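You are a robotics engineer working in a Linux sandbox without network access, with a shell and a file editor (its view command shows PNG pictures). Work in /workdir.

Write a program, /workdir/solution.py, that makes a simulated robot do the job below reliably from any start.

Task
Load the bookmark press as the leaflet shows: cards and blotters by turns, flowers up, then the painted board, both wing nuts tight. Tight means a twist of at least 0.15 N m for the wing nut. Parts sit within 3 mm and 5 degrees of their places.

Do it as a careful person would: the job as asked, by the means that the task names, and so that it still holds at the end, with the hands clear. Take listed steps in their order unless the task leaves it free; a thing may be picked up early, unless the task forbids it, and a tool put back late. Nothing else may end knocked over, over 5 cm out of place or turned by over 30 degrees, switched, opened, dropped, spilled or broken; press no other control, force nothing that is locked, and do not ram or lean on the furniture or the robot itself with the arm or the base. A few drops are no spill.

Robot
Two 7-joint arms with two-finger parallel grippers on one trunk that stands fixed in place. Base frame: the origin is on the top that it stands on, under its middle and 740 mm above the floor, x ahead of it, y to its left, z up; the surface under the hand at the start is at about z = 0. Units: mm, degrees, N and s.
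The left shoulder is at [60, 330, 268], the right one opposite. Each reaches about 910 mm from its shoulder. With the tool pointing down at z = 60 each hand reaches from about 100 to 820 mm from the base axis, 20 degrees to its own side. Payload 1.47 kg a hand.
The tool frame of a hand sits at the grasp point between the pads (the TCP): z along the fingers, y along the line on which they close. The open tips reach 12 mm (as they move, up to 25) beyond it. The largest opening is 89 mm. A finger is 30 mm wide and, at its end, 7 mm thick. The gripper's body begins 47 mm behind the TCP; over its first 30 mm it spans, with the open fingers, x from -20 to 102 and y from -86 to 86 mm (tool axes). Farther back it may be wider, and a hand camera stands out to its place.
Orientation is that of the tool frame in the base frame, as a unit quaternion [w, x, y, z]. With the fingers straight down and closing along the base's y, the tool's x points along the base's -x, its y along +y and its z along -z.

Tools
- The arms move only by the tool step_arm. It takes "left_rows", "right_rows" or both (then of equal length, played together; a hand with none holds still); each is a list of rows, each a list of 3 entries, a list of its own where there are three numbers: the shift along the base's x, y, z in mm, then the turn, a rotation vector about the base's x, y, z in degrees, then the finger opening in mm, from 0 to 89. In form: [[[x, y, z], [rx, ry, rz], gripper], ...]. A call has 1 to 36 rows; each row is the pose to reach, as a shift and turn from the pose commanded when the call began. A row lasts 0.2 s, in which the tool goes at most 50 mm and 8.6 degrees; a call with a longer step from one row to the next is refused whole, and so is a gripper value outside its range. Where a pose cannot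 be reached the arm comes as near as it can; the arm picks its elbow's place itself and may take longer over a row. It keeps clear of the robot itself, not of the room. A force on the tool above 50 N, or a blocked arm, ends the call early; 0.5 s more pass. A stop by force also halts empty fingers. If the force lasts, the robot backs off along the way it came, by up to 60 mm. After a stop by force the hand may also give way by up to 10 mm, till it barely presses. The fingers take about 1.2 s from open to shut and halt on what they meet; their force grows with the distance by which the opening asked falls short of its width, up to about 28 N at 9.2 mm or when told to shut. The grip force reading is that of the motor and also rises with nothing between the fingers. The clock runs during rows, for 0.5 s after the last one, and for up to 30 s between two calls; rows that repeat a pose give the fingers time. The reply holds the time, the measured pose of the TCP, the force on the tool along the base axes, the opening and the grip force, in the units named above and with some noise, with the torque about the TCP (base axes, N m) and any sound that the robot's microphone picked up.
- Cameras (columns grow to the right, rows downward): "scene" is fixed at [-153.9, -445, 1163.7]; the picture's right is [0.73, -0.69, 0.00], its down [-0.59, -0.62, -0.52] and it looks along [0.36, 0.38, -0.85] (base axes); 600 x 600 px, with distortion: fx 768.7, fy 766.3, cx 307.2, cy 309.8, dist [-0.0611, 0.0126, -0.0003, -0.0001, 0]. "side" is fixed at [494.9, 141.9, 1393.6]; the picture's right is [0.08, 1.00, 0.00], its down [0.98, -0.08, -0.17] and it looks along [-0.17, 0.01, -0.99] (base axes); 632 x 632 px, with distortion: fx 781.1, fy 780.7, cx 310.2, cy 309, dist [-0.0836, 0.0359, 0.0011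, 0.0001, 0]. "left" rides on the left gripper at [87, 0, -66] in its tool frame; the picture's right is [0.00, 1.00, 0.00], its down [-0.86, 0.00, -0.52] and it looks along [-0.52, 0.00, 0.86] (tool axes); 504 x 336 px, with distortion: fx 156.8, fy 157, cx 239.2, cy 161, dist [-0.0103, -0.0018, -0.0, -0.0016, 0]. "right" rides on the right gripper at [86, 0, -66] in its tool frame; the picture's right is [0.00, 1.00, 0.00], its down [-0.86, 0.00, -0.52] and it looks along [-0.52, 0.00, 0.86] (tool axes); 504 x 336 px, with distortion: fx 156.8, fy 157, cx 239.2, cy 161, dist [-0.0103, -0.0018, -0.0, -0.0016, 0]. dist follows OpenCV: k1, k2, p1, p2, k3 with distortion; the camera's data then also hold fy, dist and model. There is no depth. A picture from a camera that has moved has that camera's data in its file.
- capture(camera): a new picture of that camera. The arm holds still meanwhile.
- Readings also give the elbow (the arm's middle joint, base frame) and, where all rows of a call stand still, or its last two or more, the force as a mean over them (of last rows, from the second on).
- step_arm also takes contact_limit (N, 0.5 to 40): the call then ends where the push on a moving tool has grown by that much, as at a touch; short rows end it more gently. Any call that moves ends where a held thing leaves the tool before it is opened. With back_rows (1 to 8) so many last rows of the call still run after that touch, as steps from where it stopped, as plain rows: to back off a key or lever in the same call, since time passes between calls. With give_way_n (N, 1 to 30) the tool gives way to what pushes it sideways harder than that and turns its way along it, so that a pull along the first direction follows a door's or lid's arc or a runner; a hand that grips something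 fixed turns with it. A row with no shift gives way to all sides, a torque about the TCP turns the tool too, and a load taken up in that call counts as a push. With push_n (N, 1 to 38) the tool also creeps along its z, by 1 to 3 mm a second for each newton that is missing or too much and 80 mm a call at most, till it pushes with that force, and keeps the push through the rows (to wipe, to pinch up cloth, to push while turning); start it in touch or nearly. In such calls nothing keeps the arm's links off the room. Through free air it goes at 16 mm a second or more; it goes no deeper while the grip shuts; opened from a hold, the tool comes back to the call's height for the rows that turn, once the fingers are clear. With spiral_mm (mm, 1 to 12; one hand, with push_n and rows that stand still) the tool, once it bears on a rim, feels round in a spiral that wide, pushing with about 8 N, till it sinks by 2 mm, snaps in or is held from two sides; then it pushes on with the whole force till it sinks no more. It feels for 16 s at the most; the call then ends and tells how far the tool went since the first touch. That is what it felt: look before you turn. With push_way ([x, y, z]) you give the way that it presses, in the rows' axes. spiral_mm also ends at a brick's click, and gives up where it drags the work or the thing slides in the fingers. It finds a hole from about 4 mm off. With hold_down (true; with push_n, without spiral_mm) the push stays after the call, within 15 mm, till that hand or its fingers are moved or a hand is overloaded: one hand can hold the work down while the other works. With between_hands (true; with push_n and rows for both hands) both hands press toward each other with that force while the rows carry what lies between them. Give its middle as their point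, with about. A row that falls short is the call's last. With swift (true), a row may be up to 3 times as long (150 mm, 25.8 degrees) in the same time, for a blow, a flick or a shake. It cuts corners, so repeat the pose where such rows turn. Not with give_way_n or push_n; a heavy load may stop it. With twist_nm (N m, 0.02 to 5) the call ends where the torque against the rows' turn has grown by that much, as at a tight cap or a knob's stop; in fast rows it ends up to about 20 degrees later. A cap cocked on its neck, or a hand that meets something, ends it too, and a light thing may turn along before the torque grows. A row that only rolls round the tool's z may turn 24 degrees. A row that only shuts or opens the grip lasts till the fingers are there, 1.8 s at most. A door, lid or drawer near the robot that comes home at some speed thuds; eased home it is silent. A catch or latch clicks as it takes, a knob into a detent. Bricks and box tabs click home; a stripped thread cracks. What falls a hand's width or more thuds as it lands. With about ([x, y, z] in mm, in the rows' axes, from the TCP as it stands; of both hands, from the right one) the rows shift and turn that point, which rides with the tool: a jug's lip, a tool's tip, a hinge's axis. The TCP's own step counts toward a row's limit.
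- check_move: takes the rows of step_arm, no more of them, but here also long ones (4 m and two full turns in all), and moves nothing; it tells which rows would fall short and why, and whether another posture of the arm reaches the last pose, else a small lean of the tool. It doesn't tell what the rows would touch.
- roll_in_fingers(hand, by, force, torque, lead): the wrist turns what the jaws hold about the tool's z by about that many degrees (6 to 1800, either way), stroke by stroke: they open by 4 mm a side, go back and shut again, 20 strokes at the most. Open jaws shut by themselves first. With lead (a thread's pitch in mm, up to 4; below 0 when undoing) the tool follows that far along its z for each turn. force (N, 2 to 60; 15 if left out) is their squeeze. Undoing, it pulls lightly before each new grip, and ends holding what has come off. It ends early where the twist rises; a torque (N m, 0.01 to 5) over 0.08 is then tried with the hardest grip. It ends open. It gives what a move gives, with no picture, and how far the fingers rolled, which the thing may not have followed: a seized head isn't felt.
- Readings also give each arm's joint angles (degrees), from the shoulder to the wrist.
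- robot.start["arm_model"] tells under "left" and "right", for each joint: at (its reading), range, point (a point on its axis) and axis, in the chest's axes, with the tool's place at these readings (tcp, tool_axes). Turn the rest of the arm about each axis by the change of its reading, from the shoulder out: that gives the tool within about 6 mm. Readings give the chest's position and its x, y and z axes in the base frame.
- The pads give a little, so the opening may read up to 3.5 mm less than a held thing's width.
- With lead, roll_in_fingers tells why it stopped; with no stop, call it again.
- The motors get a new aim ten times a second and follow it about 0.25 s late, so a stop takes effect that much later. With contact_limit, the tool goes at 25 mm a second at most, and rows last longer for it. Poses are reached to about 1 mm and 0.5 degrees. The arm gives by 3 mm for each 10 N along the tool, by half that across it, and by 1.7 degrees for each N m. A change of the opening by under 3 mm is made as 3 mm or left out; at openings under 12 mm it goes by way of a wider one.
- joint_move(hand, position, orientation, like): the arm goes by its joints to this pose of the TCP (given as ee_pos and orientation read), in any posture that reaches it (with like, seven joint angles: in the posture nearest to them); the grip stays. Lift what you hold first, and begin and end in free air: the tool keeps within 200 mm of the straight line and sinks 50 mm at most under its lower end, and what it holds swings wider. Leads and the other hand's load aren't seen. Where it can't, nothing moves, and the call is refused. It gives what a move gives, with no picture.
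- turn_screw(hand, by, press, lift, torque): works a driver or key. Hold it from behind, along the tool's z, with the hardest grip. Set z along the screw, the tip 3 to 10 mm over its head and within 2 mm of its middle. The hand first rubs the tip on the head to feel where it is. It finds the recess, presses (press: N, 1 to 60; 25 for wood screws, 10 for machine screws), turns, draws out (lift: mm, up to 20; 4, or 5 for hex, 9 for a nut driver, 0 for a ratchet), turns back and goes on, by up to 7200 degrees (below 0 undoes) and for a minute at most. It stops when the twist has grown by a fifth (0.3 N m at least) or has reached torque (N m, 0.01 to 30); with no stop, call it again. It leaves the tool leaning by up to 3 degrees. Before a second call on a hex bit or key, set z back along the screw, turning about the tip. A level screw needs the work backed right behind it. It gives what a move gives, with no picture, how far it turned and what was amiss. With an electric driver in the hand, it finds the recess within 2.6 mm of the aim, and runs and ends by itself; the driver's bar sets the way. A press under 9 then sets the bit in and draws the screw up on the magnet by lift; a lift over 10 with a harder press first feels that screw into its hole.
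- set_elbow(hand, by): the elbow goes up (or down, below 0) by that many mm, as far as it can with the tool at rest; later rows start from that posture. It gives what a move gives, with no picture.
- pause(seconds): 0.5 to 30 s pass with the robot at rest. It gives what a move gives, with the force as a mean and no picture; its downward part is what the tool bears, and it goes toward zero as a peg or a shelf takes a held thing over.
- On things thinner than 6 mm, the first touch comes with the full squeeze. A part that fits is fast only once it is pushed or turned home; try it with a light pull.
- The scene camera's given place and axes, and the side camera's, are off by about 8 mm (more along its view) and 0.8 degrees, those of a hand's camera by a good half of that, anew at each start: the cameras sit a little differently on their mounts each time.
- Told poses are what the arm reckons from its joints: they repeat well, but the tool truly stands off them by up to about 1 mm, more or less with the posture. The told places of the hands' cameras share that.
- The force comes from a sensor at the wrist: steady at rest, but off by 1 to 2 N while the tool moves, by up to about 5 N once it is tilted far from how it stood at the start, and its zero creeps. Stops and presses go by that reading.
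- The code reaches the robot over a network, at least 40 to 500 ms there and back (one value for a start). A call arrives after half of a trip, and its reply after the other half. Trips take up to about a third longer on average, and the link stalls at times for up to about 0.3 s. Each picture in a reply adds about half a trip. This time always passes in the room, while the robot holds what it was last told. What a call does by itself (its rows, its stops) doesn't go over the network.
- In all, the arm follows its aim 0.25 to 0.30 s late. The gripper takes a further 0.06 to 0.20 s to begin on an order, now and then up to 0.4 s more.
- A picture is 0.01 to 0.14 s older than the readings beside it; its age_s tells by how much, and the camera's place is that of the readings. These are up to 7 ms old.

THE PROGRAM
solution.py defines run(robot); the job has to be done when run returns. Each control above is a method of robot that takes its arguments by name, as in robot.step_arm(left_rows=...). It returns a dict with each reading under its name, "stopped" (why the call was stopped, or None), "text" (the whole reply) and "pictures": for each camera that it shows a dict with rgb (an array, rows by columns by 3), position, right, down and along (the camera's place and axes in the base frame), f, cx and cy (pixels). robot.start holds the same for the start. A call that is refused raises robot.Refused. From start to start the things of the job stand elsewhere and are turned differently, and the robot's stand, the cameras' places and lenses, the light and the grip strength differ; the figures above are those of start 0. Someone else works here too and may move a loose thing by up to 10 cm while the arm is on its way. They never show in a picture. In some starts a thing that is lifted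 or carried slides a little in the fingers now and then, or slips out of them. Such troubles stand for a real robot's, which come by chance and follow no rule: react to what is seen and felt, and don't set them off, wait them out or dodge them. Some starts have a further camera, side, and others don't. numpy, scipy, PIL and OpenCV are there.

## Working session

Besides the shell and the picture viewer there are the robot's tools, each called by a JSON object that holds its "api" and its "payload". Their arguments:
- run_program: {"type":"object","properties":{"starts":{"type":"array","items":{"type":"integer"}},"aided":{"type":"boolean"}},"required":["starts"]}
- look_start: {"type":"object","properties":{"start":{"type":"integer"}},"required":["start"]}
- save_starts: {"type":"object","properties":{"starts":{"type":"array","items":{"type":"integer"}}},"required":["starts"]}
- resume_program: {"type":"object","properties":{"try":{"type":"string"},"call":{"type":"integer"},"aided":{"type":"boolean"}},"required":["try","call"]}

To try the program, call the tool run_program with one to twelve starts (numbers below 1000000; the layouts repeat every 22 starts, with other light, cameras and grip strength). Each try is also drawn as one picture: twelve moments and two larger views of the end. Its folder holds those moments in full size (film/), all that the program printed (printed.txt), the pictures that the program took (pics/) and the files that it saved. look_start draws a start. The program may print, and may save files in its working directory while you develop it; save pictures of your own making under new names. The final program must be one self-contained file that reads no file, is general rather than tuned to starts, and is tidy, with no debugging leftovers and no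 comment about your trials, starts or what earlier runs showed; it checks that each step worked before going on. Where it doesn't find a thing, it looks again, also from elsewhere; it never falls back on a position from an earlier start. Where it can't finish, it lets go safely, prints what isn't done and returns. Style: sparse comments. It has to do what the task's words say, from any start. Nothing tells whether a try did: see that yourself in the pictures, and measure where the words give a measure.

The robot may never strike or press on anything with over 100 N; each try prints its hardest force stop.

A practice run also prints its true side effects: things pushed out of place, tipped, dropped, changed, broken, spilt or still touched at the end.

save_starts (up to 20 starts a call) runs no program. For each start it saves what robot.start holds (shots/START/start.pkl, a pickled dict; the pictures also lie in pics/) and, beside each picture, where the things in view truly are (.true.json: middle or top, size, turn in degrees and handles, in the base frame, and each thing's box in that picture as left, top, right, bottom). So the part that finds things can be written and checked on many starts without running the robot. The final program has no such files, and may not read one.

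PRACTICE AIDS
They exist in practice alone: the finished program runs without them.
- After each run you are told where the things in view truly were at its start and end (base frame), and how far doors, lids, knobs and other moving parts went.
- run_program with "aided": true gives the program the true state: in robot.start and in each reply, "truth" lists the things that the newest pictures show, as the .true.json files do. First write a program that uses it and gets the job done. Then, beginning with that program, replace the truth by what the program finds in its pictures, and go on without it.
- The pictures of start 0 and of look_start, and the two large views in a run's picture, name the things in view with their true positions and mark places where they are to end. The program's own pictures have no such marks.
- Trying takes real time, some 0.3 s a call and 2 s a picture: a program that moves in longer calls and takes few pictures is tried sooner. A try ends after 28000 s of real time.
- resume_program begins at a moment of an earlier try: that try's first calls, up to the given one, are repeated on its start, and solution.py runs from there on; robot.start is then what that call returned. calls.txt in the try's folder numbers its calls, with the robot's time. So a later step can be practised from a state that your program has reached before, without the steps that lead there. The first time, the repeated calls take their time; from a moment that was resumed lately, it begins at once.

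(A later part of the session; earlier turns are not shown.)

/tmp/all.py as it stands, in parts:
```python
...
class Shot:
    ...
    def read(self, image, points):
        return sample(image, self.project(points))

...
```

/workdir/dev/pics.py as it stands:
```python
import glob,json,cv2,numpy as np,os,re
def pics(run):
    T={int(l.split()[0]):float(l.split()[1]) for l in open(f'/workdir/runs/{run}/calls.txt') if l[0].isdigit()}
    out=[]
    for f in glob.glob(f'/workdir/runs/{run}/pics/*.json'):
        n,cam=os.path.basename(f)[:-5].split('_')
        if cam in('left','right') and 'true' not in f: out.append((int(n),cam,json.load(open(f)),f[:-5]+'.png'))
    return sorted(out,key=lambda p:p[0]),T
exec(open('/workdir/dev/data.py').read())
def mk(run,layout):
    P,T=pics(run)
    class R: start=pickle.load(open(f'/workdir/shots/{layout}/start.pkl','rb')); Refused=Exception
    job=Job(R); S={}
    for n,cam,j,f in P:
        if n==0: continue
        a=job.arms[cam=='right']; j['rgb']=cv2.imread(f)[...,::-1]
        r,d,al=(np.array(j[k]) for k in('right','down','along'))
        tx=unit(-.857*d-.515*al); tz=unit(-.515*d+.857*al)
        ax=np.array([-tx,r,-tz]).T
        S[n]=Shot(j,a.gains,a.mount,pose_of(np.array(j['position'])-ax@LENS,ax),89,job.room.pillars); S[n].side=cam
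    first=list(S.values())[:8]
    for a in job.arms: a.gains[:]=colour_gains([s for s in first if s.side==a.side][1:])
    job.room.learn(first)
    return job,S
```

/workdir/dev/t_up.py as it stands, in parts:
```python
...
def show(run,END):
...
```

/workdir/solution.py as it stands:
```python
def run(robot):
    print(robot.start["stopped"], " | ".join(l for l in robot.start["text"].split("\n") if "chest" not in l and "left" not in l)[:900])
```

{"api": "resume_program", "payload": {"try": "039_start460", "call": 700}}

```text
start 460: the program ran to its end; ended at 1154 s after 0 calls; force stops 0; side effects: press nut2 is still touched; picture: runs/053_start460/film.png
truly, at the start (base frame, mm): press base middle [289.0, 62.0, 25.0], turned 15.0 degrees; corrugated card middle [223.0, 298.0, 20.0], turned -87.0 degrees; daisy blotter middle [293.0, -230.0, 19.0], turned -90.0 degrees; corrugated card middle [309.0, 302.0, 20.0], turned -87.0 degrees; fern blotter middle [379.0, -230.0, 19.0], turned -90.0 degrees; corrugated card middle [395.0, 306.0, 20.0], turned -87.0 degrees; painted board middle [427.0, -243.0, 26.0], turned 77.0 degrees; wing nut middle [36.0, -84.0, 5.0], turned -103.0 degrees; wing nut middle [123.0, -255.0, 5.0], turned 8.0 degrees; bookmark press leaflet middle [627.0, 62.0, 133.0], turned -91.0 degrees; blotter tray middle [355.0, -230.0, 9.0], turned -90.0 degrees
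truly, at the end (base frame, mm): press base middle [293.0, 68.0, 25.0], turned 13.0 degrees; corrugated card middle [293.0, 68.0, 22.0], turned 13.0 degrees; daisy blotter middle [292.0, 68.0, 19.0], turned 13.0 degrees; corrugated card middle [293.0, 69.0, 29.0], turned -167.0 degrees; fern blotter middle [293.0, 68.0, 26.0], turned 13.0 degrees; corrugated card middle [293.0, 68.0, 16.0], turned -167.0 degrees; painted board middle [292.0, 69.0, 37.0], turned -167.0 degrees; wing nut middle [373.0, 86.0, 52.0], turned -77.0 degrees; wing nut middle [213.0, 50.0, 58.0], turned -30.0 degrees; card tray middle [309.0, 302.0, 9.0], turned -87.0 degrees; blotter tray middle [355.0, -230.0, 9.0], turned -90.0 degrees; bookmark press leaflet middle [627.0, 62.0, 133.0], turned -91.0 degrees
None time_s: 1153.6 | right_ee_pos: [210.7, 50.7, 84.6] | right_orientation: [-0.002, 0.965, -0.261, -0.002] | right_ft_force: [-0.3, 1.6, 3.7] | right_mean force: [-0.39, 1.74, 3.61] | right_moment: [0.05, -0.05, 0.02] | right_finger_gap: 2.8 | right_grip_force: 21.4 | right_joint angles: [52.1, 2.6, 16.2, 140.7, -0.7, 36.7, 99.0] | right_elbow: [87.1, -271.2, 558.0] | right joints allow a turn about the tool's z of: [70.0, -270.0] | stops so far: 1, the hardest at 50 N
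```

{"api": "resume_program", "payload": {"try": "039_start460", "call": 671}}

```text
start 460: the program ran to its end; ended at 1107 s after 0 calls; force stops 0; side effects: press nut2 is still touched; picture: runs/054_start460/film.png
truly, at the start (base frame, mm): press base middle [289.0, 62.0, 25.0], turned 15.0 degrees; corrugated card middle [223.0, 298.0, 20.0], turned -87.0 degrees; daisy blotter middle [293.0, -230.0, 19.0], turned -90.0 degrees; corrugated card middle [309.0, 302.0, 20.0], turned -87.0 degrees; fern blotter middle [379.0, -230.0, 19.0], turned -90.0 degrees; corrugated card middle [395.0, 306.0, 20.0], turned -87.0 degrees; painted board middle [427.0, -243.0, 26.0], turned 77.0 degrees; wing nut middle [36.0, -84.0, 5.0], turned -103.0 degrees; wing nut middle [123.0, -255.0, 5.0], turned 8.0 degrees; bookmark press leaflet middle [627.0, 62.0, 133.0], turned -91.0 degrees; blotter tray middle [355.0, -230.0, 9.0], turned -90.0 degrees
truly, at the end (base frame, mm): press base middle [289.0, 65.0, 25.0], turned 13.0 degrees; corrugated card middle [290.0, 65.0, 22.0], turned 13.0 degrees; daisy blotter middle [289.0, 65.0, 19.0], turned 12.0 degrees; corrugated card middle [289.0, 66.0, 29.0], turned -168.0 degrees; fern blotter middle [289.0, 65.0, 26.0], turned 12.0 degrees; corrugated card middle [289.0, 65.0, 16.0], turned -168.0 degrees; painted board middle [289.0, 66.0, 37.0], turned -167.0 degrees; wing nut middle [369.0, 83.0, 52.0], turned -78.0 degrees; wing nut middle [311.0, -450.0, 13.0], turned -45.0 degrees; blotter tray middle [355.0, -230.0, 9.0], turned -90.0 degrees; card tray middle [309.0, 302.0, 9.0], turned -87.0 degrees
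None time_s: 1106.6 | right_ee_pos: [325.2, -435.3, 30.0] | right_orientation: [0.095, 0.895, 0.37, -0.231] | right_ft_force: [-0.1, 0.1, 0.0] | right_moment: [-0.02, -0.04, -0.01] | right_finger_gap: 36.0 | right_grip_force: 24.0 | right_joint angles: [-7.4, 3.7, -0.4, 151.4, -31.1, 47.8, -26.9] | right_elbow: [130.8, -340.1, 557.1] | right joints allow a turn about the tool's z of: [200.0, -150.0]
```

{"api": "resume_program", "payload": {"try": "039_start460", "call": 672}}

```text
start 460: the program ran to its end; ended at 1108 s after 0 calls; force stops 0; side effects: none; picture: runs/055_start460/film.png
truly, at the start (base frame, mm): press base middle [289.0, 62.0, 25.0], turned 15.0 degrees; corrugated card middle [223.0, 298.0, 20.0], turned -87.0 degrees; daisy blotter middle [293.0, -230.0, 19.0], turned -90.0 degrees; corrugated card middle [309.0, 302.0, 20.0], turned -87.0 degrees; fern blotter middle [379.0, -230.0, 19.0], turned -90.0 degrees; corrugated card middle [395.0, 306.0, 20.0], turned -87.0 degrees; painted board middle [427.0, -243.0, 26.0], turned 77.0 degrees; wing nut middle [36.0, -84.0, 5.0], turned -103.0 degrees; wing nut middle [123.0, -255.0, 5.0], turned 8.0 degrees; bookmark press leaflet middle [627.0, 62.0, 133.0], turned -91.0 degrees; blotter tray middle [355.0, -230.0, 9.0], turned -90.0 degrees
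truly, at the end (base frame, mm): press base middle [289.0, 65.0, 25.0], turned 13.0 degrees; corrugated card middle [290.0, 65.0, 22.0], turned 13.0 degrees; daisy blotter middle [289.0, 65.0, 19.0], turned 12.0 degrees; corrugated card middle [289.0, 66.0, 29.0], turned -168.0 degrees; fern blotter middle [289.0, 65.0, 26.0], turned 12.0 degrees; corrugated card middle [289.0, 65.0, 16.0], turned -168.0 degrees; painted board middle [289.0, 66.0, 37.0], turned -167.0 degrees; wing nut middle [369.0, 83.0, 52.0], turned -78.0 degrees; wing nut middle [314.0, -447.0, 10.0], turned -45.0 degrees; blotter tray middle [355.0, -230.0, 9.0], turned -90.0 degrees; card tray middle [309.0, 302.0, 9.0], turned -87.0 degrees
None time_s: 1108.0 | right_ee_pos: [325.4, -435.1, 30.1] | right_orientation: [0.098, 0.894, 0.369, -0.233] | right_ft_force: [-0.1, -0.1, 0.0] | right_mean force: [-0.09, -0.06, -0.07] | right_moment: [0.0, -0.03, -0.01] | right_finger_gap: 48.0 | right_grip_force: 0.0 | right_joint angles: [-7.2, 3.9, -0.3, 151.2, -31.5, 48.1, -26.3] | right_elbow: [132.1, -339.2, 557.0] | right joints allow a turn about the tool's z of: [200.0, -150.0]
```

{"api": "resume_program", "payload": {"try": "039_start460", "call": 688}}

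```text
start 460: the program ran to its end; ended at 1130 s after 0 calls; force stops 0; side effects: press nut2 is still touched; picture: runs/056_start460/film.png
truly, at the start (base frame, mm): press base middle [289.0, 62.0, 25.0], turned 15.0 degrees; corrugated card middle [223.0, 298.0, 20.0], turned -87.0 degrees; daisy blotter middle [293.0, -230.0, 19.0], turned -90.0 degrees; corrugated card middle [309.0, 302.0, 20.0], turned -87.0 degrees; fern blotter middle [379.0, -230.0, 19.0], turned -90.0 degrees; corrugated card middle [395.0, 306.0, 20.0], turned -87.0 degrees; painted board middle [427.0, -243.0, 26.0], turned 77.0 degrees; wing nut middle [36.0, -84.0, 5.0], turned -103.0 degrees; wing nut middle [123.0, -255.0, 5.0], turned 8.0 degrees; bookmark press leaflet middle [627.0, 62.0, 133.0], turned -91.0 degrees; blotter tray middle [355.0, -230.0, 9.0], turned -90.0 degrees
truly, at the end (base frame, mm): press base middle [289.0, 65.0, 25.0], turned 13.0 degrees; corrugated card middle [290.0, 65.0, 22.0], turned 13.0 degrees; daisy blotter middle [289.0, 65.0, 19.0], turned 12.0 degrees; corrugated card middle [289.0, 66.0, 29.0], turned -168.0 degrees; fern blotter middle [289.0, 65.0, 26.0], turned 12.0 degrees; corrugated card middle [289.0, 65.0, 16.0], turned -168.0 degrees; painted board middle [289.0, 66.0, 37.0], turned -167.0 degrees; wing nut middle [369.0, 83.0, 52.0], turned -78.0 degrees; wing nut middle [313.0, -447.0, 10.0], turned -45.0 degrees; blotter tray middle [355.0, -230.0, 9.0], turned -90.0 degrees; card tray middle [309.0, 302.0, 9.0], turned -87.0 degrees
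None time_s: 1129.7 | right_ee_pos: [313.4, -445.8, 30.6] | right_orientation: [0.002, 0.924, 0.382, 0.001] | right_ft_force: [0.0, 0.6, -0.1] | right_mean force: [-0.16, 0.07, 0.19] | right_moment: [-0.09, -0.02, -0.01] | right_finger_gap: 36.0 | right_grip_force: 21.4 | right_joint angles: [-13.6, -10.0, -12.6, 167.8, -6.1, 22.0, -65.3] | right_elbow: [57.1, -341.2, 565.0] | right joints allow a turn about the tool's z of: [270.0, -150.0]
```

{"api": "resume_program", "payload": {"try": "039_start460", "call": 689}}

```text
start 460: the program ran to its end; ended at 1131 s after 0 calls; force stops 0; side effects: none; picture: runs/057_start460/film.png
truly, at the start (base frame, mm): press base middle [289.0, 62.0, 25.0], turned 15.0 degrees; corrugated card middle [223.0, 298.0, 20.0], turned -87.0 degrees; daisy blotter middle [293.0, -230.0, 19.0], turned -90.0 degrees; corrugated card middle [309.0, 302.0, 20.0], turned -87.0 degrees; fern blotter middle [379.0, -230.0, 19.0], turned -90.0 degrees; corrugated card middle [395.0, 306.0, 20.0], turned -87.0 degrees; painted board middle [427.0, -243.0, 26.0], turned 77.0 degrees; wing nut middle [36.0, -84.0, 5.0], turned -103.0 degrees; wing nut middle [123.0, -255.0, 5.0], turned 8.0 degrees; bookmark press leaflet middle [627.0, 62.0, 133.0], turned -91.0 degrees; blotter tray middle [355.0, -230.0, 9.0], turned -90.0 degrees
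truly, at the end (base frame, mm): press base middle [289.0, 65.0, 25.0], turned 13.0 degrees; corrugated card middle [290.0, 65.0, 22.0], turned 13.0 degrees; daisy blotter middle [289.0, 65.0, 19.0], turned 12.0 degrees; corrugated card middle [289.0, 66.0, 29.0], turned -168.0 degrees; fern blotter middle [289.0, 65.0, 26.0], turned 12.0 degrees; corrugated card middle [289.0, 65.0, 16.0], turned -168.0 degrees; painted board middle [289.0, 66.0, 37.0], turned -167.0 degrees; wing nut middle [369.0, 83.0, 52.0], turned -78.0 degrees; wing nut middle [313.0, -447.0, 10.0], turned -45.0 degrees; blotter tray middle [355.0, -230.0, 9.0], turned -90.0 degrees; card tray middle [309.0, 302.0, 9.0], turned -87.0 degrees
None time_s: 1131.0 | right_ee_pos: [313.4, -445.8, 30.6] | right_orientation: [0.002, 0.924, 0.382, 0.0] | right_ft_force: [-0.2, 0.4, -0.2] | right_mean force: [-0.16, 0.45, -0.12] | right_moment: [-0.08, -0.04, -0.01] | right_finger_gap: 50.0 | right_grip_force: 0.0 | right_joint angles: [-13.6, -10.0, -12.6, 167.8, -6.1, 22.0, -65.3] | right_elbow: [57.1, -341.2, 565.0] | right joints allow a turn about the tool's z of: [270.0, -150.0]
```

{"api": "resume_program", "payload": {"try": "039_start460", "call": 691}}

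```text
start 460: the program ran to its end; ended at 1136 s after 0 calls; force stops 1, the hardest at 50 N; side effects: press nut2 is still touched; picture: runs/058_start460/film.png
truly, at the start (base frame, mm): press base middle [289.0, 62.0, 25.0], turned 15.0 degrees; corrugated card middle [223.0, 298.0, 20.0], turned -87.0 degrees; daisy blotter middle [293.0, -230.0, 19.0], turned -90.0 degrees; corrugated card middle [309.0, 302.0, 20.0], turned -87.0 degrees; fern blotter middle [379.0, -230.0, 19.0], turned -90.0 degrees; corrugated card middle [395.0, 306.0, 20.0], turned -87.0 degrees; painted board middle [427.0, -243.0, 26.0], turned 77.0 degrees; wing nut middle [36.0, -84.0, 5.0], turned -103.0 degrees; wing nut middle [123.0, -255.0, 5.0], turned 8.0 degrees; bookmark press leaflet middle [627.0, 62.0, 133.0], turned -91.0 degrees; blotter tray middle [355.0, -230.0, 9.0], turned -90.0 degrees
truly, at the end (base frame, mm): press base middle [289.0, 65.0, 25.0], turned 13.0 degrees; corrugated card middle [290.0, 65.0, 22.0], turned 13.0 degrees; daisy blotter middle [289.0, 65.0, 19.0], turned 12.0 degrees; corrugated card middle [289.0, 66.0, 29.0], turned -168.0 degrees; fern blotter middle [289.0, 65.0, 26.0], turned 12.0 degrees; corrugated card middle [289.0, 65.0, 16.0], turned -168.0 degrees; painted board middle [289.0, 66.0, 37.0], turned -167.0 degrees; wing nut middle [369.0, 83.0, 52.0], turned -78.0 degrees; wing nut middle [314.0, -446.0, 10.0], turned -45.0 degrees; blotter tray middle [355.0, -230.0, 9.0], turned -90.0 degrees; card tray middle [309.0, 302.0, 9.0], turned -87.0 degrees
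stopped in row 1 (right hand): the force on the tool passed its limit at 50 N (the readings are from after the stop); the commanded pose is now the measured one time_s: 1135.8 | right_ee_pos: [312.4, -445.3, 33.9] | right_orientation: [0.001, 0.924, -0.383, 0.0] | right_ft_force: [-0.8, -0.6, 1.7] | right_mean force: [-0.36, -0.13, 0.41] | right_moment: [0.05, -0.06, -0.01] | right_finger_gap: 9.2 | right_grip_force: 0.0 | right_joint angles: [-25.2, -10.9, 0.7, 168.0, 0.1, 22.8, 20.4] | right_elbow: [57.1, -328.2, 566.0] | right joints allow a turn about the tool's z of: [180.0, -240.0] | stops so far: 1, the hardest at 50 N | stopped in row 1 (right hand): the force on the tool passed its limit at 50 N (the readings are from after the stop); the commanded pose is now the measured one
```

```bash
cd /workdir && sed -n 1,45p dev/src/d_nut.py; grep -h -B1 "^taken" runs/0[34]*/out.txt | grep -v "^--" | grep -v taken | awk '{$1="";$2="";print}' | cut -c1-120 | awk -F']' '{print $2 "]" $3}' | awk '{print $1}' | sort | uniq -c; grep -h -B1 "^taken" runs/0[234]*/out.txt | grep -v "^--" | grep -v taken | grep -v -E "\] (2|3)\.[0-9] \[" | head -20
```

```text
# ---------------------------------------------------------------- seeing nuts

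WING = np.array([[6.6, 2.2], [11.2, 2.2], [17.4, 8.2], [18.0, 15.6], [15.5, 18.6], [12.0, 18.2], [5.4, 8.6]])
WING_HALF, HUB_HEIGHT, HUB_RADII = 1.5, 8.4, (7.0, 5.5)
NUT_MIDDLE = np.array([[0.0, 0.0, 9.0]])
LYING = 113.0
# what comes near the table when the hand is tilted far: the fingers' sides and the gripper's body
HEEL = np.vstack([grid([PAD_HALF], [-24, 24], [-17, -10, -3, 4]), 53 * heading(np.arange(-30, 31, 10.0)) + 77 * UP])


def nut_edges():
    """Points along the nut's edges, each with its stretch of edge and the normals of both faces."""
    edges = []

    def add(a, b, one, other):
        count = int(np.ceil(length(b - a) / 3))
        edges.extend((a + (b - a) * (k + 0.5) / count, (b - a) / count, one, other) for k in range(count))

    for side, face in grid([-1, 1], [-1, 1]):
        corners = np.insert(WING * [side, 1], 1, face * WING_HALF, axis=1)
        for a, b in zip(corners, corners[1:]):
            add(a, b, np.array([0, face, 0]), unit(np.cross([0, side, 0], b - a)))
    slope = UP * (HUB_RADII[0] - HUB_RADII[1]) / HUB_HEIGHT
    for angle in np.r_[30:151:20, 210:331:20]:
        ahead, behind = heading(angle + 10.0), heading(angle - 10.0)
        for radius, z, end in zip(HUB_RADII, (0, HUB_HEIGHT), (-UP, UP)):
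            add(radius * behind + z * UP, radius * ahead + z * UP, end, heading(angle) + slope)
        foot, head = np.outer(HUB_RADII, heading(angle))
        add(foot, head + HUB_HEIGHT * UP, behind + slope, ahead + slope)
    return np.moveaxis(edges, 1, 0)


NUT_POINTS, NUT_STRETCHES, *NUT_FACES = nut_edges()


def metal_of(shot):
    return np.clip(1.3 - length(shot.hues - np.float32([0.0, 0.03])) / 0.11, 0, 1)


def spot_nuts(shots, points, allowed, count):
    """Places of the small patches that look most like bare metal."""
    total, weights = 0, 0.02
    for shot in shots:
      4 2.6
     40 2.7
     11 2.8
     20 2.9
      9 3.0
```

```bash
cd /workdir && cp dev/solution_038.py solution.py && python dev/lint.py; wc solution.py; diff -r dev/src dev/src_038 && echo same; grep -n "WING_GRIP_HEIGHT" -n solution.py
```

```text
 1921 11368 97104 solution.py
same
1096:WING_GRIP_HEIGHT = 34.0
1490:        hands = offset(x, y, BOLT_TOP + WING_GRIP_HEIGHT - 8, np.arange(0, 360, 30))
1684:        strain = arm.strain(offset(places[:, :1], places[:, 1:2], WING_GRIP_HEIGHT, np.arange(0, 360, 60)))
1740:        hands = offset(*nut[:2], nut[2] + WING_GRIP_HEIGHT, nut[3] + yaws + np.outer([0, 0.5, 1], turns))
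```

```bash
cd /workdir && cat dev/t_up.py; python -c "
exec(open('dev/t_up.py').read()); show('039',{452:(260,122),453:(229,-91),454:(267,203),455:(388,-113),456:(380,107),457:(276,160),458:(348,-153),459:(373,145),460:(289,63),461:(374,244)})"
```

```text
exec(open('/workdir/dev/pics.py').read())
def show(run,END):
    rows=[]
    for s,xy in END.items():
        job,S=mk(f'{run}_start{s}',s%22)
        near=[n for n in S if length(S[n].hand[:2]-xy)<45 and S[n].hand[2]<60]
        for labs in ([PINK,GREY],[YELLOW,LEAF]):
            ok=[n for n in near if colour_share([S[n]],labs[:1],to_world(S[n].hand,grid(np.arange(-70,-29,4),[-22,22],[-20])))>0.6]
            n=ok[-1] if ok else near[0]
            im=S[n].raw[20:260,130:350].copy(); cv2.putText(im,f'{s} #{n}',(3,15),0,0.5,(255,0,0)); rows.append(im)
    save('/workdir/dev/m0.png',tile(rows,6))
```

View /workdir/dev/m0.png

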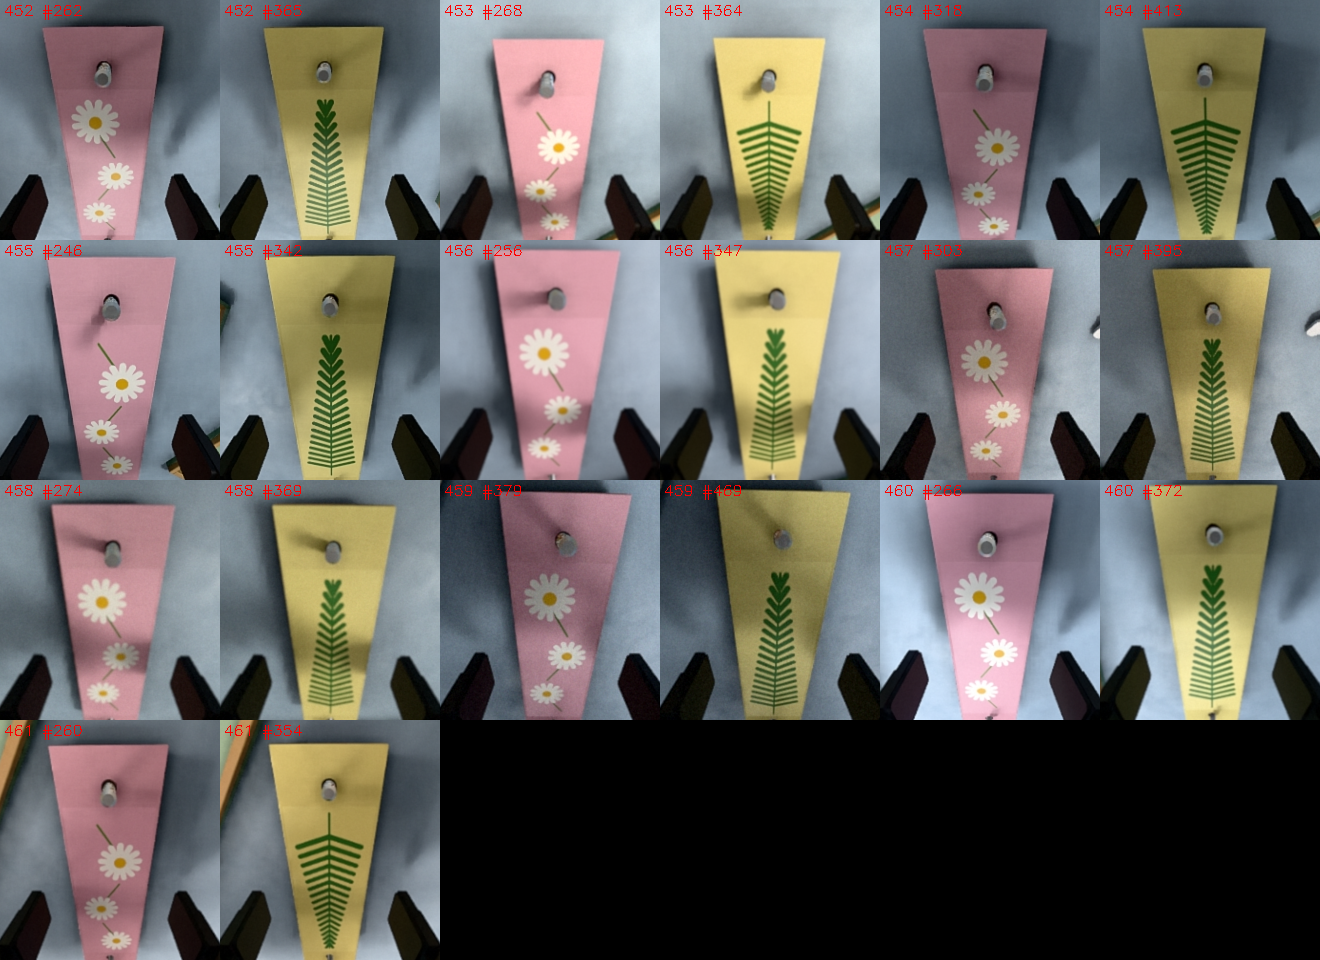

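```bash
cd /workdir && sed -n 1080,1130p solution.py; sed -n 1470,1921p solution.py
```

```text
# ---------------------------------------------------------------- the job

TIP_DEPTH = {"base": 12.0, "card": 9.0, "daisy": 8.0, "fern": 8.0, "board": 9.0}
# grasps in a sheet's frame: both ways round, from its middle toward the camera's end, the last one leaning
GRASPS = compose(offset(yaw=[[0], [180]]), offset(np.r_[-4:-75:-10, -74], pitch=[0] * 8 + [-20])).reshape(-1, 6)
PAD_CORNERS = grid([-PAD_HALF, PAD_HALF], [-HALF_WIDTH, HALF_WIDTH], [-tip_reach(SHEET_HOLD)])
# the outer sides of the fingers on their way to a sheet's edges
FINGERS = np.vstack([grid([-PAD_HALF, 0, PAD_HALF], [-y, y], [z])
                     for y, z in ((28, -21.8), (34, -19.5), (41, -19.5), (50, 5), (60, 15))])
GRASP_COSTS = length(GRASPS[:, :2]) / 60 - GRASPS[:, 4] / 25
# a sunflower spiral round the measured place of the bolts
THREADING_SHIFTS = [offset(*0.5 * np.sqrt(k) * heading(137.5 * k)) for k in range(12)]
SURVEY = ((330, 480, 235), (340, 250, 235), (310, 20, 235), (190, 30, 170))
HANDOVER = offset(340, 0, 300, 180)
DRAG_LOSS = 7.0
WING_GRIP_HEIGHT = 34.0
STEEPEST_PITCH, LOWEST_PITCH = 65.0, -29.0
FOLDED_ELBOW = 177.0
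TIGHT, TIGHT_ENOUGH = 0.28, 0.2


class Job:
    def __init__(self, robot):
        self.room = Room(robot.start)
        self.refused = robot.Refused
        self.arms = left, right = [Arm(robot, side, self.room) for side in ("left", "right")]
        left.other, right.other = right, left
        self.layers = 0
        self.sheets, self.blank_sheets, self.tried, self.nuts, self.press_shots = {}, [], [], [], []
        self.surveys, self.stale, self.setbacks = 0, True, 0
        self.origin, self.stray, self.felt_sheet = None, None, None
        self.started, self.tight = set(), set()
        self.random = np.random.default_rng(0)

    def steps(self):
        yield "finding the press and making room for the hands", self.ready_press
        yield "taking the painted board off the blotters", self.clear_blotters
        for number in range(1, len(STACK)):
            yield f"layer {number} ({STACK[number]})", partial(self.load_up_to, number)
        yield "the first wing nut", self.fasten_next
        yield "the second wing nut", self.fasten_next

    def persist(self, step, tries=12):
        self.stray = None
        for self.setbacks in range(tries):
            try:
                self.let_go()
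                if self.stale:
                    self.clear_press()
                    self.survey()

    def set_aside(self, arm, rate=lambda spots: 0, back=False):
        """Lays the held sheet on the table, or back where it lay; returns where."""
        kind, origin, self.origin = arm.load, self.origin, None
        back &= origin is not None
        spots, costs = (origin[None], 0) if back else self.sheet_spots(kind, compose(arm.pose, arm.held))
        costs = np.tile(costs + rate(spots), 2)
        spots = np.vstack([spots, compose(spots, offset(yaw=180))])
        hands = compose(spots, inverse(arm.held))
        k = arm.approach(hands, costs + 3 * (GRASP_COSTS + self.grasp_strains(arm, kind, spots)).min(-1), above=25)
        if not self.holds(arm):
            raise Trouble(f"the {kind} slipped out")
        arm.sink(hands[k, 2] - 2, 3)
        self.release(arm, SHEET_OPEN)
        return spots[k]

    @staticmethod
    def bolt_strains(arm, press, end):
        """Hand poses on a bolt, each with the strain of a clockwise half turn from there."""
        x, y, _ = np.moveaxis(to_world(press, [[end * HOLE_X, 0, 0]]), -1, 0)
        hands = offset(x, y, BOLT_TOP + WING_GRIP_HEIGHT - 8, np.arange(0, 360, 30))
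        joints = arm.links.natural(hands.reshape(-1, 6)).reshape(hands.shape[:-1] + (7,))
        strain = arm.strain(hands, NARROW_HAND) + np.exp(np.minimum(joints[..., 3] - FOLDED_ELBOW, 3) / 1.5)
        midway = np.abs(np.roll(joints[..., 6], 3, -1))
        worst = np.max([np.roll(strain, k, -1) for k in range(7)], 0)
        return hands, worst + np.where(midway < 75, midway / 1000, np.inf)

    def screwing_strain(self, presses, end):
        return np.min([self.bolt_strains(arm, presses, end)[1].min(-1) for arm in self.arms], 0)

    def press_strain(self, presses):
        """How hard the work would be if the press stood at these places instead."""
        present, self.room.press = self.room.press, None
        ways = presses[..., None, :] + offset(z=30, yaw=[0, 180])
        laying = sum(arm.strain(ways, SHEET_HAND).min(-1) for arm in self.arms)
        screwing = sum(self.screwing_strain(presses, end) for end in (-1, 1))
        self.room.press = present
        return laying + screwing

    def ready_press(self):
        """Shifts the press, by as little as will do, if it stands too near the robot or the leaflet."""
        def rate(spots):
            far = (length(spots[:, :2] - press[:2]) > 46) | (np.abs(wrap(spots[:, 3] - press[3], 180)) > 20)
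            return 3 * self.press_strain(spots) + 3 * far

        press = self.room.press
        if self.press_strain(press) > 0.8:
            arm = self.pick_sheet("base", press)
            self.room.bare |= sheet_distance(press, self.room.points) < 8
            self.room.press = None
            arm.calibrated = arm.other.calibrated = False
            self.room.press = self.set_aside(arm, rate)
        for arm in self.arms:
            if not arm.calibrated:
                self.measure_press(arm)

    def keep_press_in_reach(self):
        """Slides the press back if it has got to where the hands can't work on it."""
        press = self.room.press
        if self.setbacks and self.press_strain(press) > 3:
            shifts = grid(np.arange(-100, 101, 10), np.arange(-100, 101, 10), [0])
            spots = press + offset(*shifts.T)
            rims = to_world(spots, sheet_points(-10))
            blocked = ((self.room.free_radius(rims) == 0) & (sheet_distance(press, rims) > 25)).mean(1)
            costs = np.minimum(self.press_strain(spots), 6) + length(shifts) / 60 + 10 * blocked
            self.room.press = self.drag_sheet(self.handiest(press), press, shifts[costs.argmin()])

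    def loose(self, kind):
        """The likeliest sheet of this kind. Those that were tried in vain are less likely."""
        sheets = self.sheets[kind]
        if not sheets:
            raise Trouble(f"no {kind} is to be seen")
        tries = [sum(length(sheet[:2] - other[:2]) < 30 for other in self.tried) for sheet in sheets]
        sheets.insert(0, sheets.pop(np.argmin(tries + 0.4 * np.arange(len(sheets)))))
        self.tried.append(sheets[0])
        return sheets[0]

    def clear_blotters(self):
        board = self.loose("board")
        blotters = self.sheets["daisy"][:1] + self.sheets["fern"][:1]
        apart = len(blotters) == 2 and min(sheet_distance(b, to_world(board, PLAIN_PARTS)).min() for b in blotters) > 30
        if not apart and self.room.free_radius(to_world(board, grid([-80, 80], [-42, 42], [0]))).min() == 0:
            arm = self.pick_sheet("board", board)
            self.sheets["board"] = [self.set_aside(arm)]
            shots = arm.views(to_world(board, PLAIN_PARTS), 1, (200,), (20,))
            for kind in ("daisy", "fern"):
                uncovered = spot_sheets(shots, kind, 20, board[:2] - 330, board[:2] + 330, 1)
                self.sheets[kind] = uncovered or self.sheets[kind]

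    def load_up_to(self, number):
        self.keep_press_in_reach()
        while self.layers < number:
            self.load_layer(self.layers + 1)

    def load_layer(self, number):
        kind = STACK[number]
        if kind == "board" and self.blank_sheets and self.setbacks % 2:
            self.turn_over(self.pick_sheet("card", self.blank_sheets.pop(0)), kind)
        sheet = self.loose(kind)
        target = self.room.press + offset(z=15)
        plan = self.plan_pick(kind, sheet, target)
        if plan is None:
            giver = self.pick_sheet(kind, sheet)
            plan = giver.other, GRASP_COSTS
            sheet = self.set_aside(giver, lambda spots: 3 * self.grasp_strains(giver.other, kind, spots)[:, 0])
        arm, costs = plan
        press = self.sight_press(arm)
        wrists = arm.links.natural(np.vstack([press, self.sheet_grasps(kind, sheet)]))[:, 6]
        self.pick_sheet(kind, sheet, (arm, costs + np.abs(wrists[1:] - wrists[0]) / 300))
        self.sheets[kind].pop(0)
        if kind != "card":
            self.check_face(arm)
        self.thread_sheet(arm, press)
        self.count_layers(arm, TOPS[number])
        if self.layers != number:
            raise Trouble(f"the {kind} is not on the stack")

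    def check_face(self, arm):
        arm.held = self.sheet_in_hand(arm, PINCHED)
        if not flowers_show(arm.shoot(), compose(arm.pose, arm.held)):
            self.turn_over(arm, arm.load)

    def turn_over(self, giver, kind):
        """Holds the sheet on edge for the other hand, which takes it from behind and lays it down."""
        taker = giver.other
        aside, facing, meeting = ({arm: HANDOVER + arm.sign * way for arm in self.arms}
                                  for way in offset(y=[300, 80, 0], roll=[0, 90, 90]))
        giver.approach(aside[giver][None])
        giver.load, taker.asked_gap = kind, SHEET_OPEN
        taker.move(aside[taker])
        try:
            taker.move(facing[taker])
            giver.move(facing[giver])
            giver.move(meeting[giver], 20)
            sheet = compose(compose(giver.pose, giver.held), offset(z=-THICKNESS[kind], roll=180))
            grasp = compose(sheet, offset(45 - giver.held[0], 0, tip_reach(SHEET_HOLD) - 10))
            taker.move(compose(grasp, offset(z=30)))
            if not taker.feel(grasp, 4, 6):
                taker.grip(SHEET_GRIP)
            if not self.holds(taker):
                raise Trouble(f"the {kind} did not pass from hand to hand")
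            giver.load, taker.load, taker.held = None, kind, relative(taker.pose, sheet)
        finally:
            for arm in (giver, taker) if taker.load else (taker, giver):
                if not arm.load:
                    arm.grip(SHEET_OPEN)
                arm.run(between([arm.aim, arm.aim + offset(y=60 * arm.sign), arm.unwrapped(aside[arm])], 20))
        self.set_aside(taker)
        raise Trouble(f"the {kind} lay face down")

    def sight_press(self, arm):
        """Measures the press from as near as the camera sees a held sheet, so that the errors of both cancel."""
        flips, lookout = offset(yaw=[0, 180]), offset(-4, 0, 20)
        hands = compose(self.room.press + flips, lookout)
        costs = (arm.strain(hands, SHEET_HAND) + np.minimum(arm.strain(hands + offset(z=70)), 2)
                 + np.abs(arm.links.natural(hands)[:, 6]) / 300 + self.whim(2) / 3)
        flip = flips[costs.argmin()]
        press = self.measure_press(arm, yaw=hands[costs.argmin(), 3]) + flip
        hand = compose(press, lookout)
        arm.approach(hand[None], above=80 - hand[2])
        arm.sink(hand[2], 5)
        seen, fit = fit_outline([arm.shoot()], STACK[self.layers], press, KNOWN, True)
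        return offset(*seen[:2], press[2], seen[3]) if fit > FAIR_FIT else press

    def thread_sheet(self, arm, press):
        """Brings both holes of the held sheet over the bolts and lets it down on the stack."""
        kind = arm.load
        thickness = THICKNESS[kind]
        over = offset(*press[:2], BOLT_TOP + thickness, press[3])
        arm.approach(compose(over, inverse(arm.held))[None], above=15)
        for shift in THREADING_SHIFTS:
            arm.held = self.sheet_in_hand(arm, PINCHED)
            hand = compose(compose(over, shift), inverse(arm.held))
            arm.move(hand + offset(z=9), 10)
            tips = to_world(hand, PAD_CORNERS)[:, 2].min()
            lowest = hand[2] - min(tips, BOLT_TOP) + press[2] + 1.5
            for depth in (7, 12):
                touched = arm.sink(max(lowest, hand[2] - depth), 1.5)
                sheet = compose(arm.pose, self.sheet_in_hand(arm, TIPPED))
                if to_world(sheet, HOLES - thickness * UP)[:, 2].max() < BOLT_TOP - 4.5:
                    arm.sink(lowest, 4, 5)
                    return self.release(arm, SHEET_OPEN)
                if touched:
                    break
            arm.move(hand + offset(z=18), 5)
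        raise Trouble(f"the {kind} does not go over the bolts")

    # ------------------------------------------------------------ nuts

    def see_nut(self, arm, near):
        """The pose of the nut near this place, or None, and the relief round it."""
        shots = arm.views(near + grid([-16, 0, 16], [-16, 0, 16], [0]), 3, near[2] + np.array([68, 88, 108]), (0, 20))
        relief = Relief(shots, near, self.room)
        around = relief.at(near + grid([-12, 0, 12], [-12, 0, 12], [0]))
        floors = [z for z in (0, TRAY_FLOOR, self.room.press[2]) if z in around] or [0, TRAY_FLOOR]
        nut, score = fit_nut(shots, near, 12, floors)
        spilling = colour_share(shots, [GREY], middle_of(nut) + 29 * heading(np.arange(0, 360, 5.0)))
        return nut if score - 1.5 * spilling > 0.16 else None, relief

    def find_nut(self):
        while self.nuts:
            place = self.nuts.pop(0)
            nut, relief = self.see_nut(self.handiest(place), place)
            if nut is not None:
                return nut, relief
        raise Trouble("no wing nut is to be seen")

    def nut_spots(self, arm, yaws):
        """Free places where this arm can work on a nut, each with all the yaws, and their costs."""
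        places = grid(np.arange(160, 600, 15), np.arange(-600, 601, 15), [0])
        room = self.room.free_radius(places, self.taken())
        places, room = places[room > 36], room[room > 36]
        if not len(places):
            raise Trouble("there is no free place for the nut")
        strain = arm.strain(offset(places[:, :1], places[:, 1:2], WING_GRIP_HEIGHT, np.arange(0, 360, 60)))
        costs = (3 * np.minimum(strain, 1.5).mean(1) + length(places - self.room.press[:3]) / 600
                 + np.exp((36 - room) / 15))
        few = []
        for k in np.argsort(costs):
            if len(few) < 70 and (length(places[few] - places[k]) > 35).all():
                few.append(k)
        return np.vstack([offset(*place, yaws) for place in places[few]]), np.repeat(costs[few], len(yaws))

    def shift_nut(self, worker, nut, relief, daring):
        """Stands a nut on its hub if a hand can, else lays it where the worker will be able to; returns where."""
        hands, gaps, doubt = nut_grasps(nut, relief.at)
        upright = axes_of(relative(hands, nut))[:, :, 2]
        pitches = np.clip(-np.degrees(np.arctan2(upright[:, 0], upright[:, 2])), LOWEST_PITCH, 45)
        stands = axes_of(compose(offset(pitch=pitches), relative(hands, nut)))[:, 2, 2] > 0.9
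        costs = 1.5 * doubt + 2.5 * ~stands + daring * self.random.random(len(hands))
        few = np.argsort(costs)[:5000]
        few = few[doubt[few] < 9]
        options = [costs[few] + arm.strain(hands[few], NARROW_HAND) + 0.5 * (arm is not worker) for arm in self.arms]
        arm = self.arms[np.argmin([option.min(initial=np.inf) + self.whim() for option in options])]
        arm.grip(38)
        k = few[arm.approach(hands[few], costs[few], above=45)]
        hand = hands[k]
        arm.grip(gaps[k])
        arm.move(self.room.backed(hand, 24), 10)
        if arm.feel(self.room.backed(hand, 4), 3) or arm.feel(hand - offset(z=1.5), 1):
            arm.rise(1.5)
        arm.grip(0)
        arm.load = "nut"
        arm.run(between([arm.aim, self.room.backed(arm.aim, 40)], 10))
        if not self.holds(arm):
            self.release(arm, NUT_OPEN)
            return middle_of(nut)
        return self.lay_nut(arm, worker, relative(hand, nut), pitches[k] if stands[k] else hand[4], daring)

    def lay_nut(self, arm, worker, held, pitch, daring):
        spots, costs = self.nut_spots(worker, np.arange(0, 360, 15))
        hands = offset(yaw=spots[:, 3], pitch=pitch)
        laid = compose(hands, held)
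        hands[:, 2] = -to_world(hands, grid([-PAD_HALF, PAD_HALF], [0], [-tip_reach(arm.gap)]))[..., 2].min(1)
        hands[:, :2] = (spots[:, :3] - middle_of(laid))[:, :2]
        axis = axes_of(laid)[:, None, :, 2]
        if axis[0, 0, 2] < 0.8:
            then = offset(spots[:, :1], spots[:, 1:2], 25, bearing(axis) + [-20, 0, 20], STEEPEST_PITCH)
            cramped = self.room.free_radius(then[..., :3] + 105 * heading(then[..., 3]), overhang=True) < 15
            costs += np.minimum(worker.strain(then, NARROW_HAND) + 2 * cramped, 2) @ [0.75, 1.5, 0.75]
        k = arm.approach(hands, costs + daring * self.random.random(len(costs)), above=22)
        if arm.feel(hands[k] + offset(z=6), 3) or arm.sink(hands[k, 2] + 0.5, 1):
            arm.rise(0.5)
        self.release(arm, max(NUT_OPEN, arm.gap + 12))
        return spots[k, :3] + 7 * UP

    @staticmethod
    def wing_grasps(arm, nut):
        """Hand poses on a standing nut's wing tips, those on its wings' faces, and the cost of each pair."""
        yaws, turns = grid([90, 270], [-90, 90]).T
        hands = offset(*nut[:2], nut[2] + WING_GRIP_HEIGHT, nut[3] + yaws + np.outer([0, 0.5, 1], turns))
        return hands[0], hands[2], arm.strain(hands, NARROW_HAND).sum(0)

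    def is_handy(self, arm, nut, relief):
        sweep = nut[:3] + np.vstack([radius * heading(np.arange(0, 360, 10.0)) for radius in (10, 20, 30, 38)])
        return nut[5] == 0 and relief.at(sweep).max() < nut[2] + 7 and self.wing_grasps(arm, nut)[2].min() < 3

    def take_nut(self, arm, nut):
        """Centres a standing nut by its wing tips, then takes it by the faces of its wings."""
        tips, faces, costs = self.wing_grasps(arm, nut)
        arm.asked_gap = NUT_OPEN + 4
        k = arm.approach(tips, costs, above=25)
        arm.grip(NUT_OPEN + 4)
        arm.sink(tips[k, 2] - 3, 4)
        arm.grip(26)
        centred = arm.pose
        if abs(arm.gap - 2 * WING[:, 0].max()) > 2.5:
            raise Trouble("the nut does not stand between the fingers")
        arm.grip(NUT_OPEN + 4)
        arm.move(np.r_[centred[:2], faces[k, 2:]])
        arm.grip(0)
        arm.load = "nut"
        arm.held = relative(arm.pose, np.r_[centred[:2], nut[2], arm.pose[3:]])
        arm.rise(30, 10)

    @staticmethod
    def on_wings(arm):
        return abs(arm.gap - 2 * WING_HALF) < 1.5

    @staticmethod
    def go_over_bolt(arm, hands, strains):
        """Goes above one of the poses from which a half turn is free; returns it."""
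        for _ in range(3):
            k = arm.approach(hands, 3 * strains, above=22)
            if arm.can_follow(hands[k] + offset(z=-4, yaw=np.arange(3, -184, -31))):
                return hands[k]
            strains[k] = np.inf
        raise Trouble(f"the {arm.side} hand has no room to turn")

    def start_nut(self, arm, end):
        """Sets the held nut on the bolt's tip and turns it till a light pull shows it to be fast."""
        hands, strains = self.bolt_strains(arm, self.room.press, end)
        hands[:, 2] = BOLT_TOP
        hand = self.go_over_bolt(arm, compose(hands, inverse(arm.held)), strains)
        arm.sag = np.zeros(3)
        for spiral in (0, 4, 7):
            arm.move(hand + offset(z=7), 10)
            if not self.on_wings(arm):
                raise Trouble("the nut slipped")
            arm.stay(3)
            free = arm.force[2]
            arm.sink(hand[2] - 6, 1)
            if spiral:
                arm.stay(3, push_n=6, spiral_mm=spiral)
            start = np.r_[arm.pose[:2] if spiral else hand[:2], hand[2] - 2, hand[3:]]
            arm.load = None
            self.started.add(end)
            self.turn_nut(arm, start, 180, 5, 22, twist_nm=0.08)
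            arm.move(np.r_[start[:2], arm.pose[2] + 5, arm.aim[3:]], 2)
            arm.stay(3)
            if free - arm.force[2] > 0.6:
                arm.rise(-5, 2)
                return start
            arm.load = "nut"
            self.started.remove(end)
            arm.rise(10)
        raise Trouble("the nut does not catch the thread")

    @staticmethod
    def turn_nut(arm, start, by, push, step, **options):
        """Turns clockwise under a push. The push bends the arm aside, which is learnt and made up for."""
        shift = ((start - arm.aim)[:3] - push * arm.sag) * [1, 1, 0]
        yaws = np.r_[0, np.linspace(0, -by, int(np.ceil(by / step)) + 1), [-by] * 2]
        stopped = arm.play([[shift.tolist(), [0, 0, yaw], 0] for yaw in yaws.tolist()], push_n=push, **options)
        if arm.fell_short:
            arm.sag /= 2
        elif not stopped and push >= 10:
            arm.sag = np.clip(arm.sag + 0.4 * ((arm.pose - start)[:3] - 0.15 * arm.force) / push, -0.3, 0.3)
        return stopped

    def find_wings(self, arm, start):
        """Takes the wings of a nut on the bolt, near this pose; returns the pose that does, or None."""
        for above, yaw in grid([1.5, 4.5], [0, -60, -120]):
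            hand = start + offset(z=above, yaw=yaw)
            arm.move(hand)
            arm.idle_twist += (arm.moment[2] - arm.idle_twist) / 3
            arm.grip(0)
            if self.on_wings(arm):
                return hand
            arm.grip(NUT_OPEN)
        return None

    def regrip(self, arm, start):
        """Lets go of the wings and takes them again half a turn back."""
        arm.asked_gap = NUT_OPEN
        arm.run(np.tile(np.r_[start[:2], arm.pose[2] + 1, arm.aim[3:]], (4, 1)))
        back = (start[3] - arm.aim[3] + 90) % 360 - 90
        arm.play([[[0, 0, 0], [0, 0, yaw], NUT_OPEN] for yaw in np.linspace(0, back, 10)[1:].tolist()])
        if self.find_wings(arm, start) is None:
            raise Trouble("the nut is not on the bolt")

    def screw_down(self, arm, start):
        """Turns the nut down by half turns, pressing so that the loose press doesn't turn along."""
        strokes, twists = 0, None
        while strokes < 20:
            left = 180 - ((start[3] - arm.aim[3] + 90) % 360 - 90)
            if left < 5:
                if twists:
                    self.ease_off(arm, start)
                strokes += 1
                self.regrip(arm, start + offset(z=-min(6, strokes / 2)))
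            elif twists is None:
                twists = [] if self.turn_nut(arm, start, left, 10, 10, twist_nm=0.08) else None
            else:
                if arm.force[2] < 8:
                    self.turn_nut(arm, start, 0, 16, 3)
                self.turn_nut(arm, start, min(left, 8), 34, 3)
                twists.append(arm.moment[2] - arm.idle_twist)
                if twists[-1] >= TIGHT or len(twists) > 2 and min(twists[-3:]) >= TIGHT_ENOUGH:
                    self.ease_off(arm, start)
                    return self.release(arm, NUT_OPEN)
                if len(twists) > 12 or len(twists) > 4 and twists[-1] < 0.08:
                    twists = None
        self.ease_off(arm, start)
        raise Trouble("the nut does not get tight")

    @staticmethod
    def ease_off(arm, start):
        ends = [arm.aim, np.r_[start[:2], arm.aim[2:]]]
        arm.run(np.linspace(*ends, 4)[[1, 2, 3, 3, 3, 3, 3, 3]], push_n=2)

    def fasten_next(self):
        """The bolt that is harder to reach comes first, since tightening turns the press a little."""
        self.keep_press_in_reach()
        press = self.room.press
        end = max({-1, 1} - self.tight, key=lambda end: (end in self.started, self.screwing_strain(press, end)))
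        self.fasten(end)
        self.tight.add(end)

    def fasten(self, end):
        def screwing_arm(place):
            return min(self.arms, key=lambda arm: self.bolt_strains(arm, self.room.press, end)[1].min()
                       + length(place[:2] - arm.links.shoulder[:2]) / 1000 + self.whim())

        if end in self.started:
            arm = screwing_arm(self.room.press)
            hands, strains = self.bolt_strains(arm, self.measure_press(arm, 3), end)
            start = self.go_over_bolt(arm, hands, strains)
            arm.grip(NUT_OPEN)
            if self.find_wings(arm, start) is not None:
                return self.screw_down(arm, start + offset(z=5))
            self.started.remove(end)
        nut, relief = self.find_nut()
        arm = screwing_arm(nut)
        self.measure_press(arm, 3)
        for attempt in range(8):
            handy = self.is_handy(arm, nut, relief)
            place = middle_of(nut) if handy else self.shift_nut(arm, nut, relief, 0.5 * max(0, attempt - 1))
            nut, relief = self.see_nut(arm, place)
            if nut is None:
                raise Trouble("the nut is not where it should be")
            if self.is_handy(arm, nut, relief):
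                self.take_nut(arm, nut)
                return self.screw_down(arm, self.start_nut(arm, end))
        raise Trouble("the nut does not stand up")


def run(robot):
    job = Job(robot)
    steps = list(job.steps())
    try:
        while steps:
            job.persist(steps[0][1])
            steps.pop(0)
        print("The press is loaded and both wing nuts are tight.")
    except (Trouble, robot.Refused) as trouble:
        print(f"Stopped: {trouble}. Not done: {', '.join(name for name, _ in steps)}.")
    for finish in (job.let_go, job.arms[0].park, job.arms[1].park):
        try:
            finish()
        except (Trouble, robot.Refused) as trouble:
            print(f"Could not clear a hand: {trouble}.")
```

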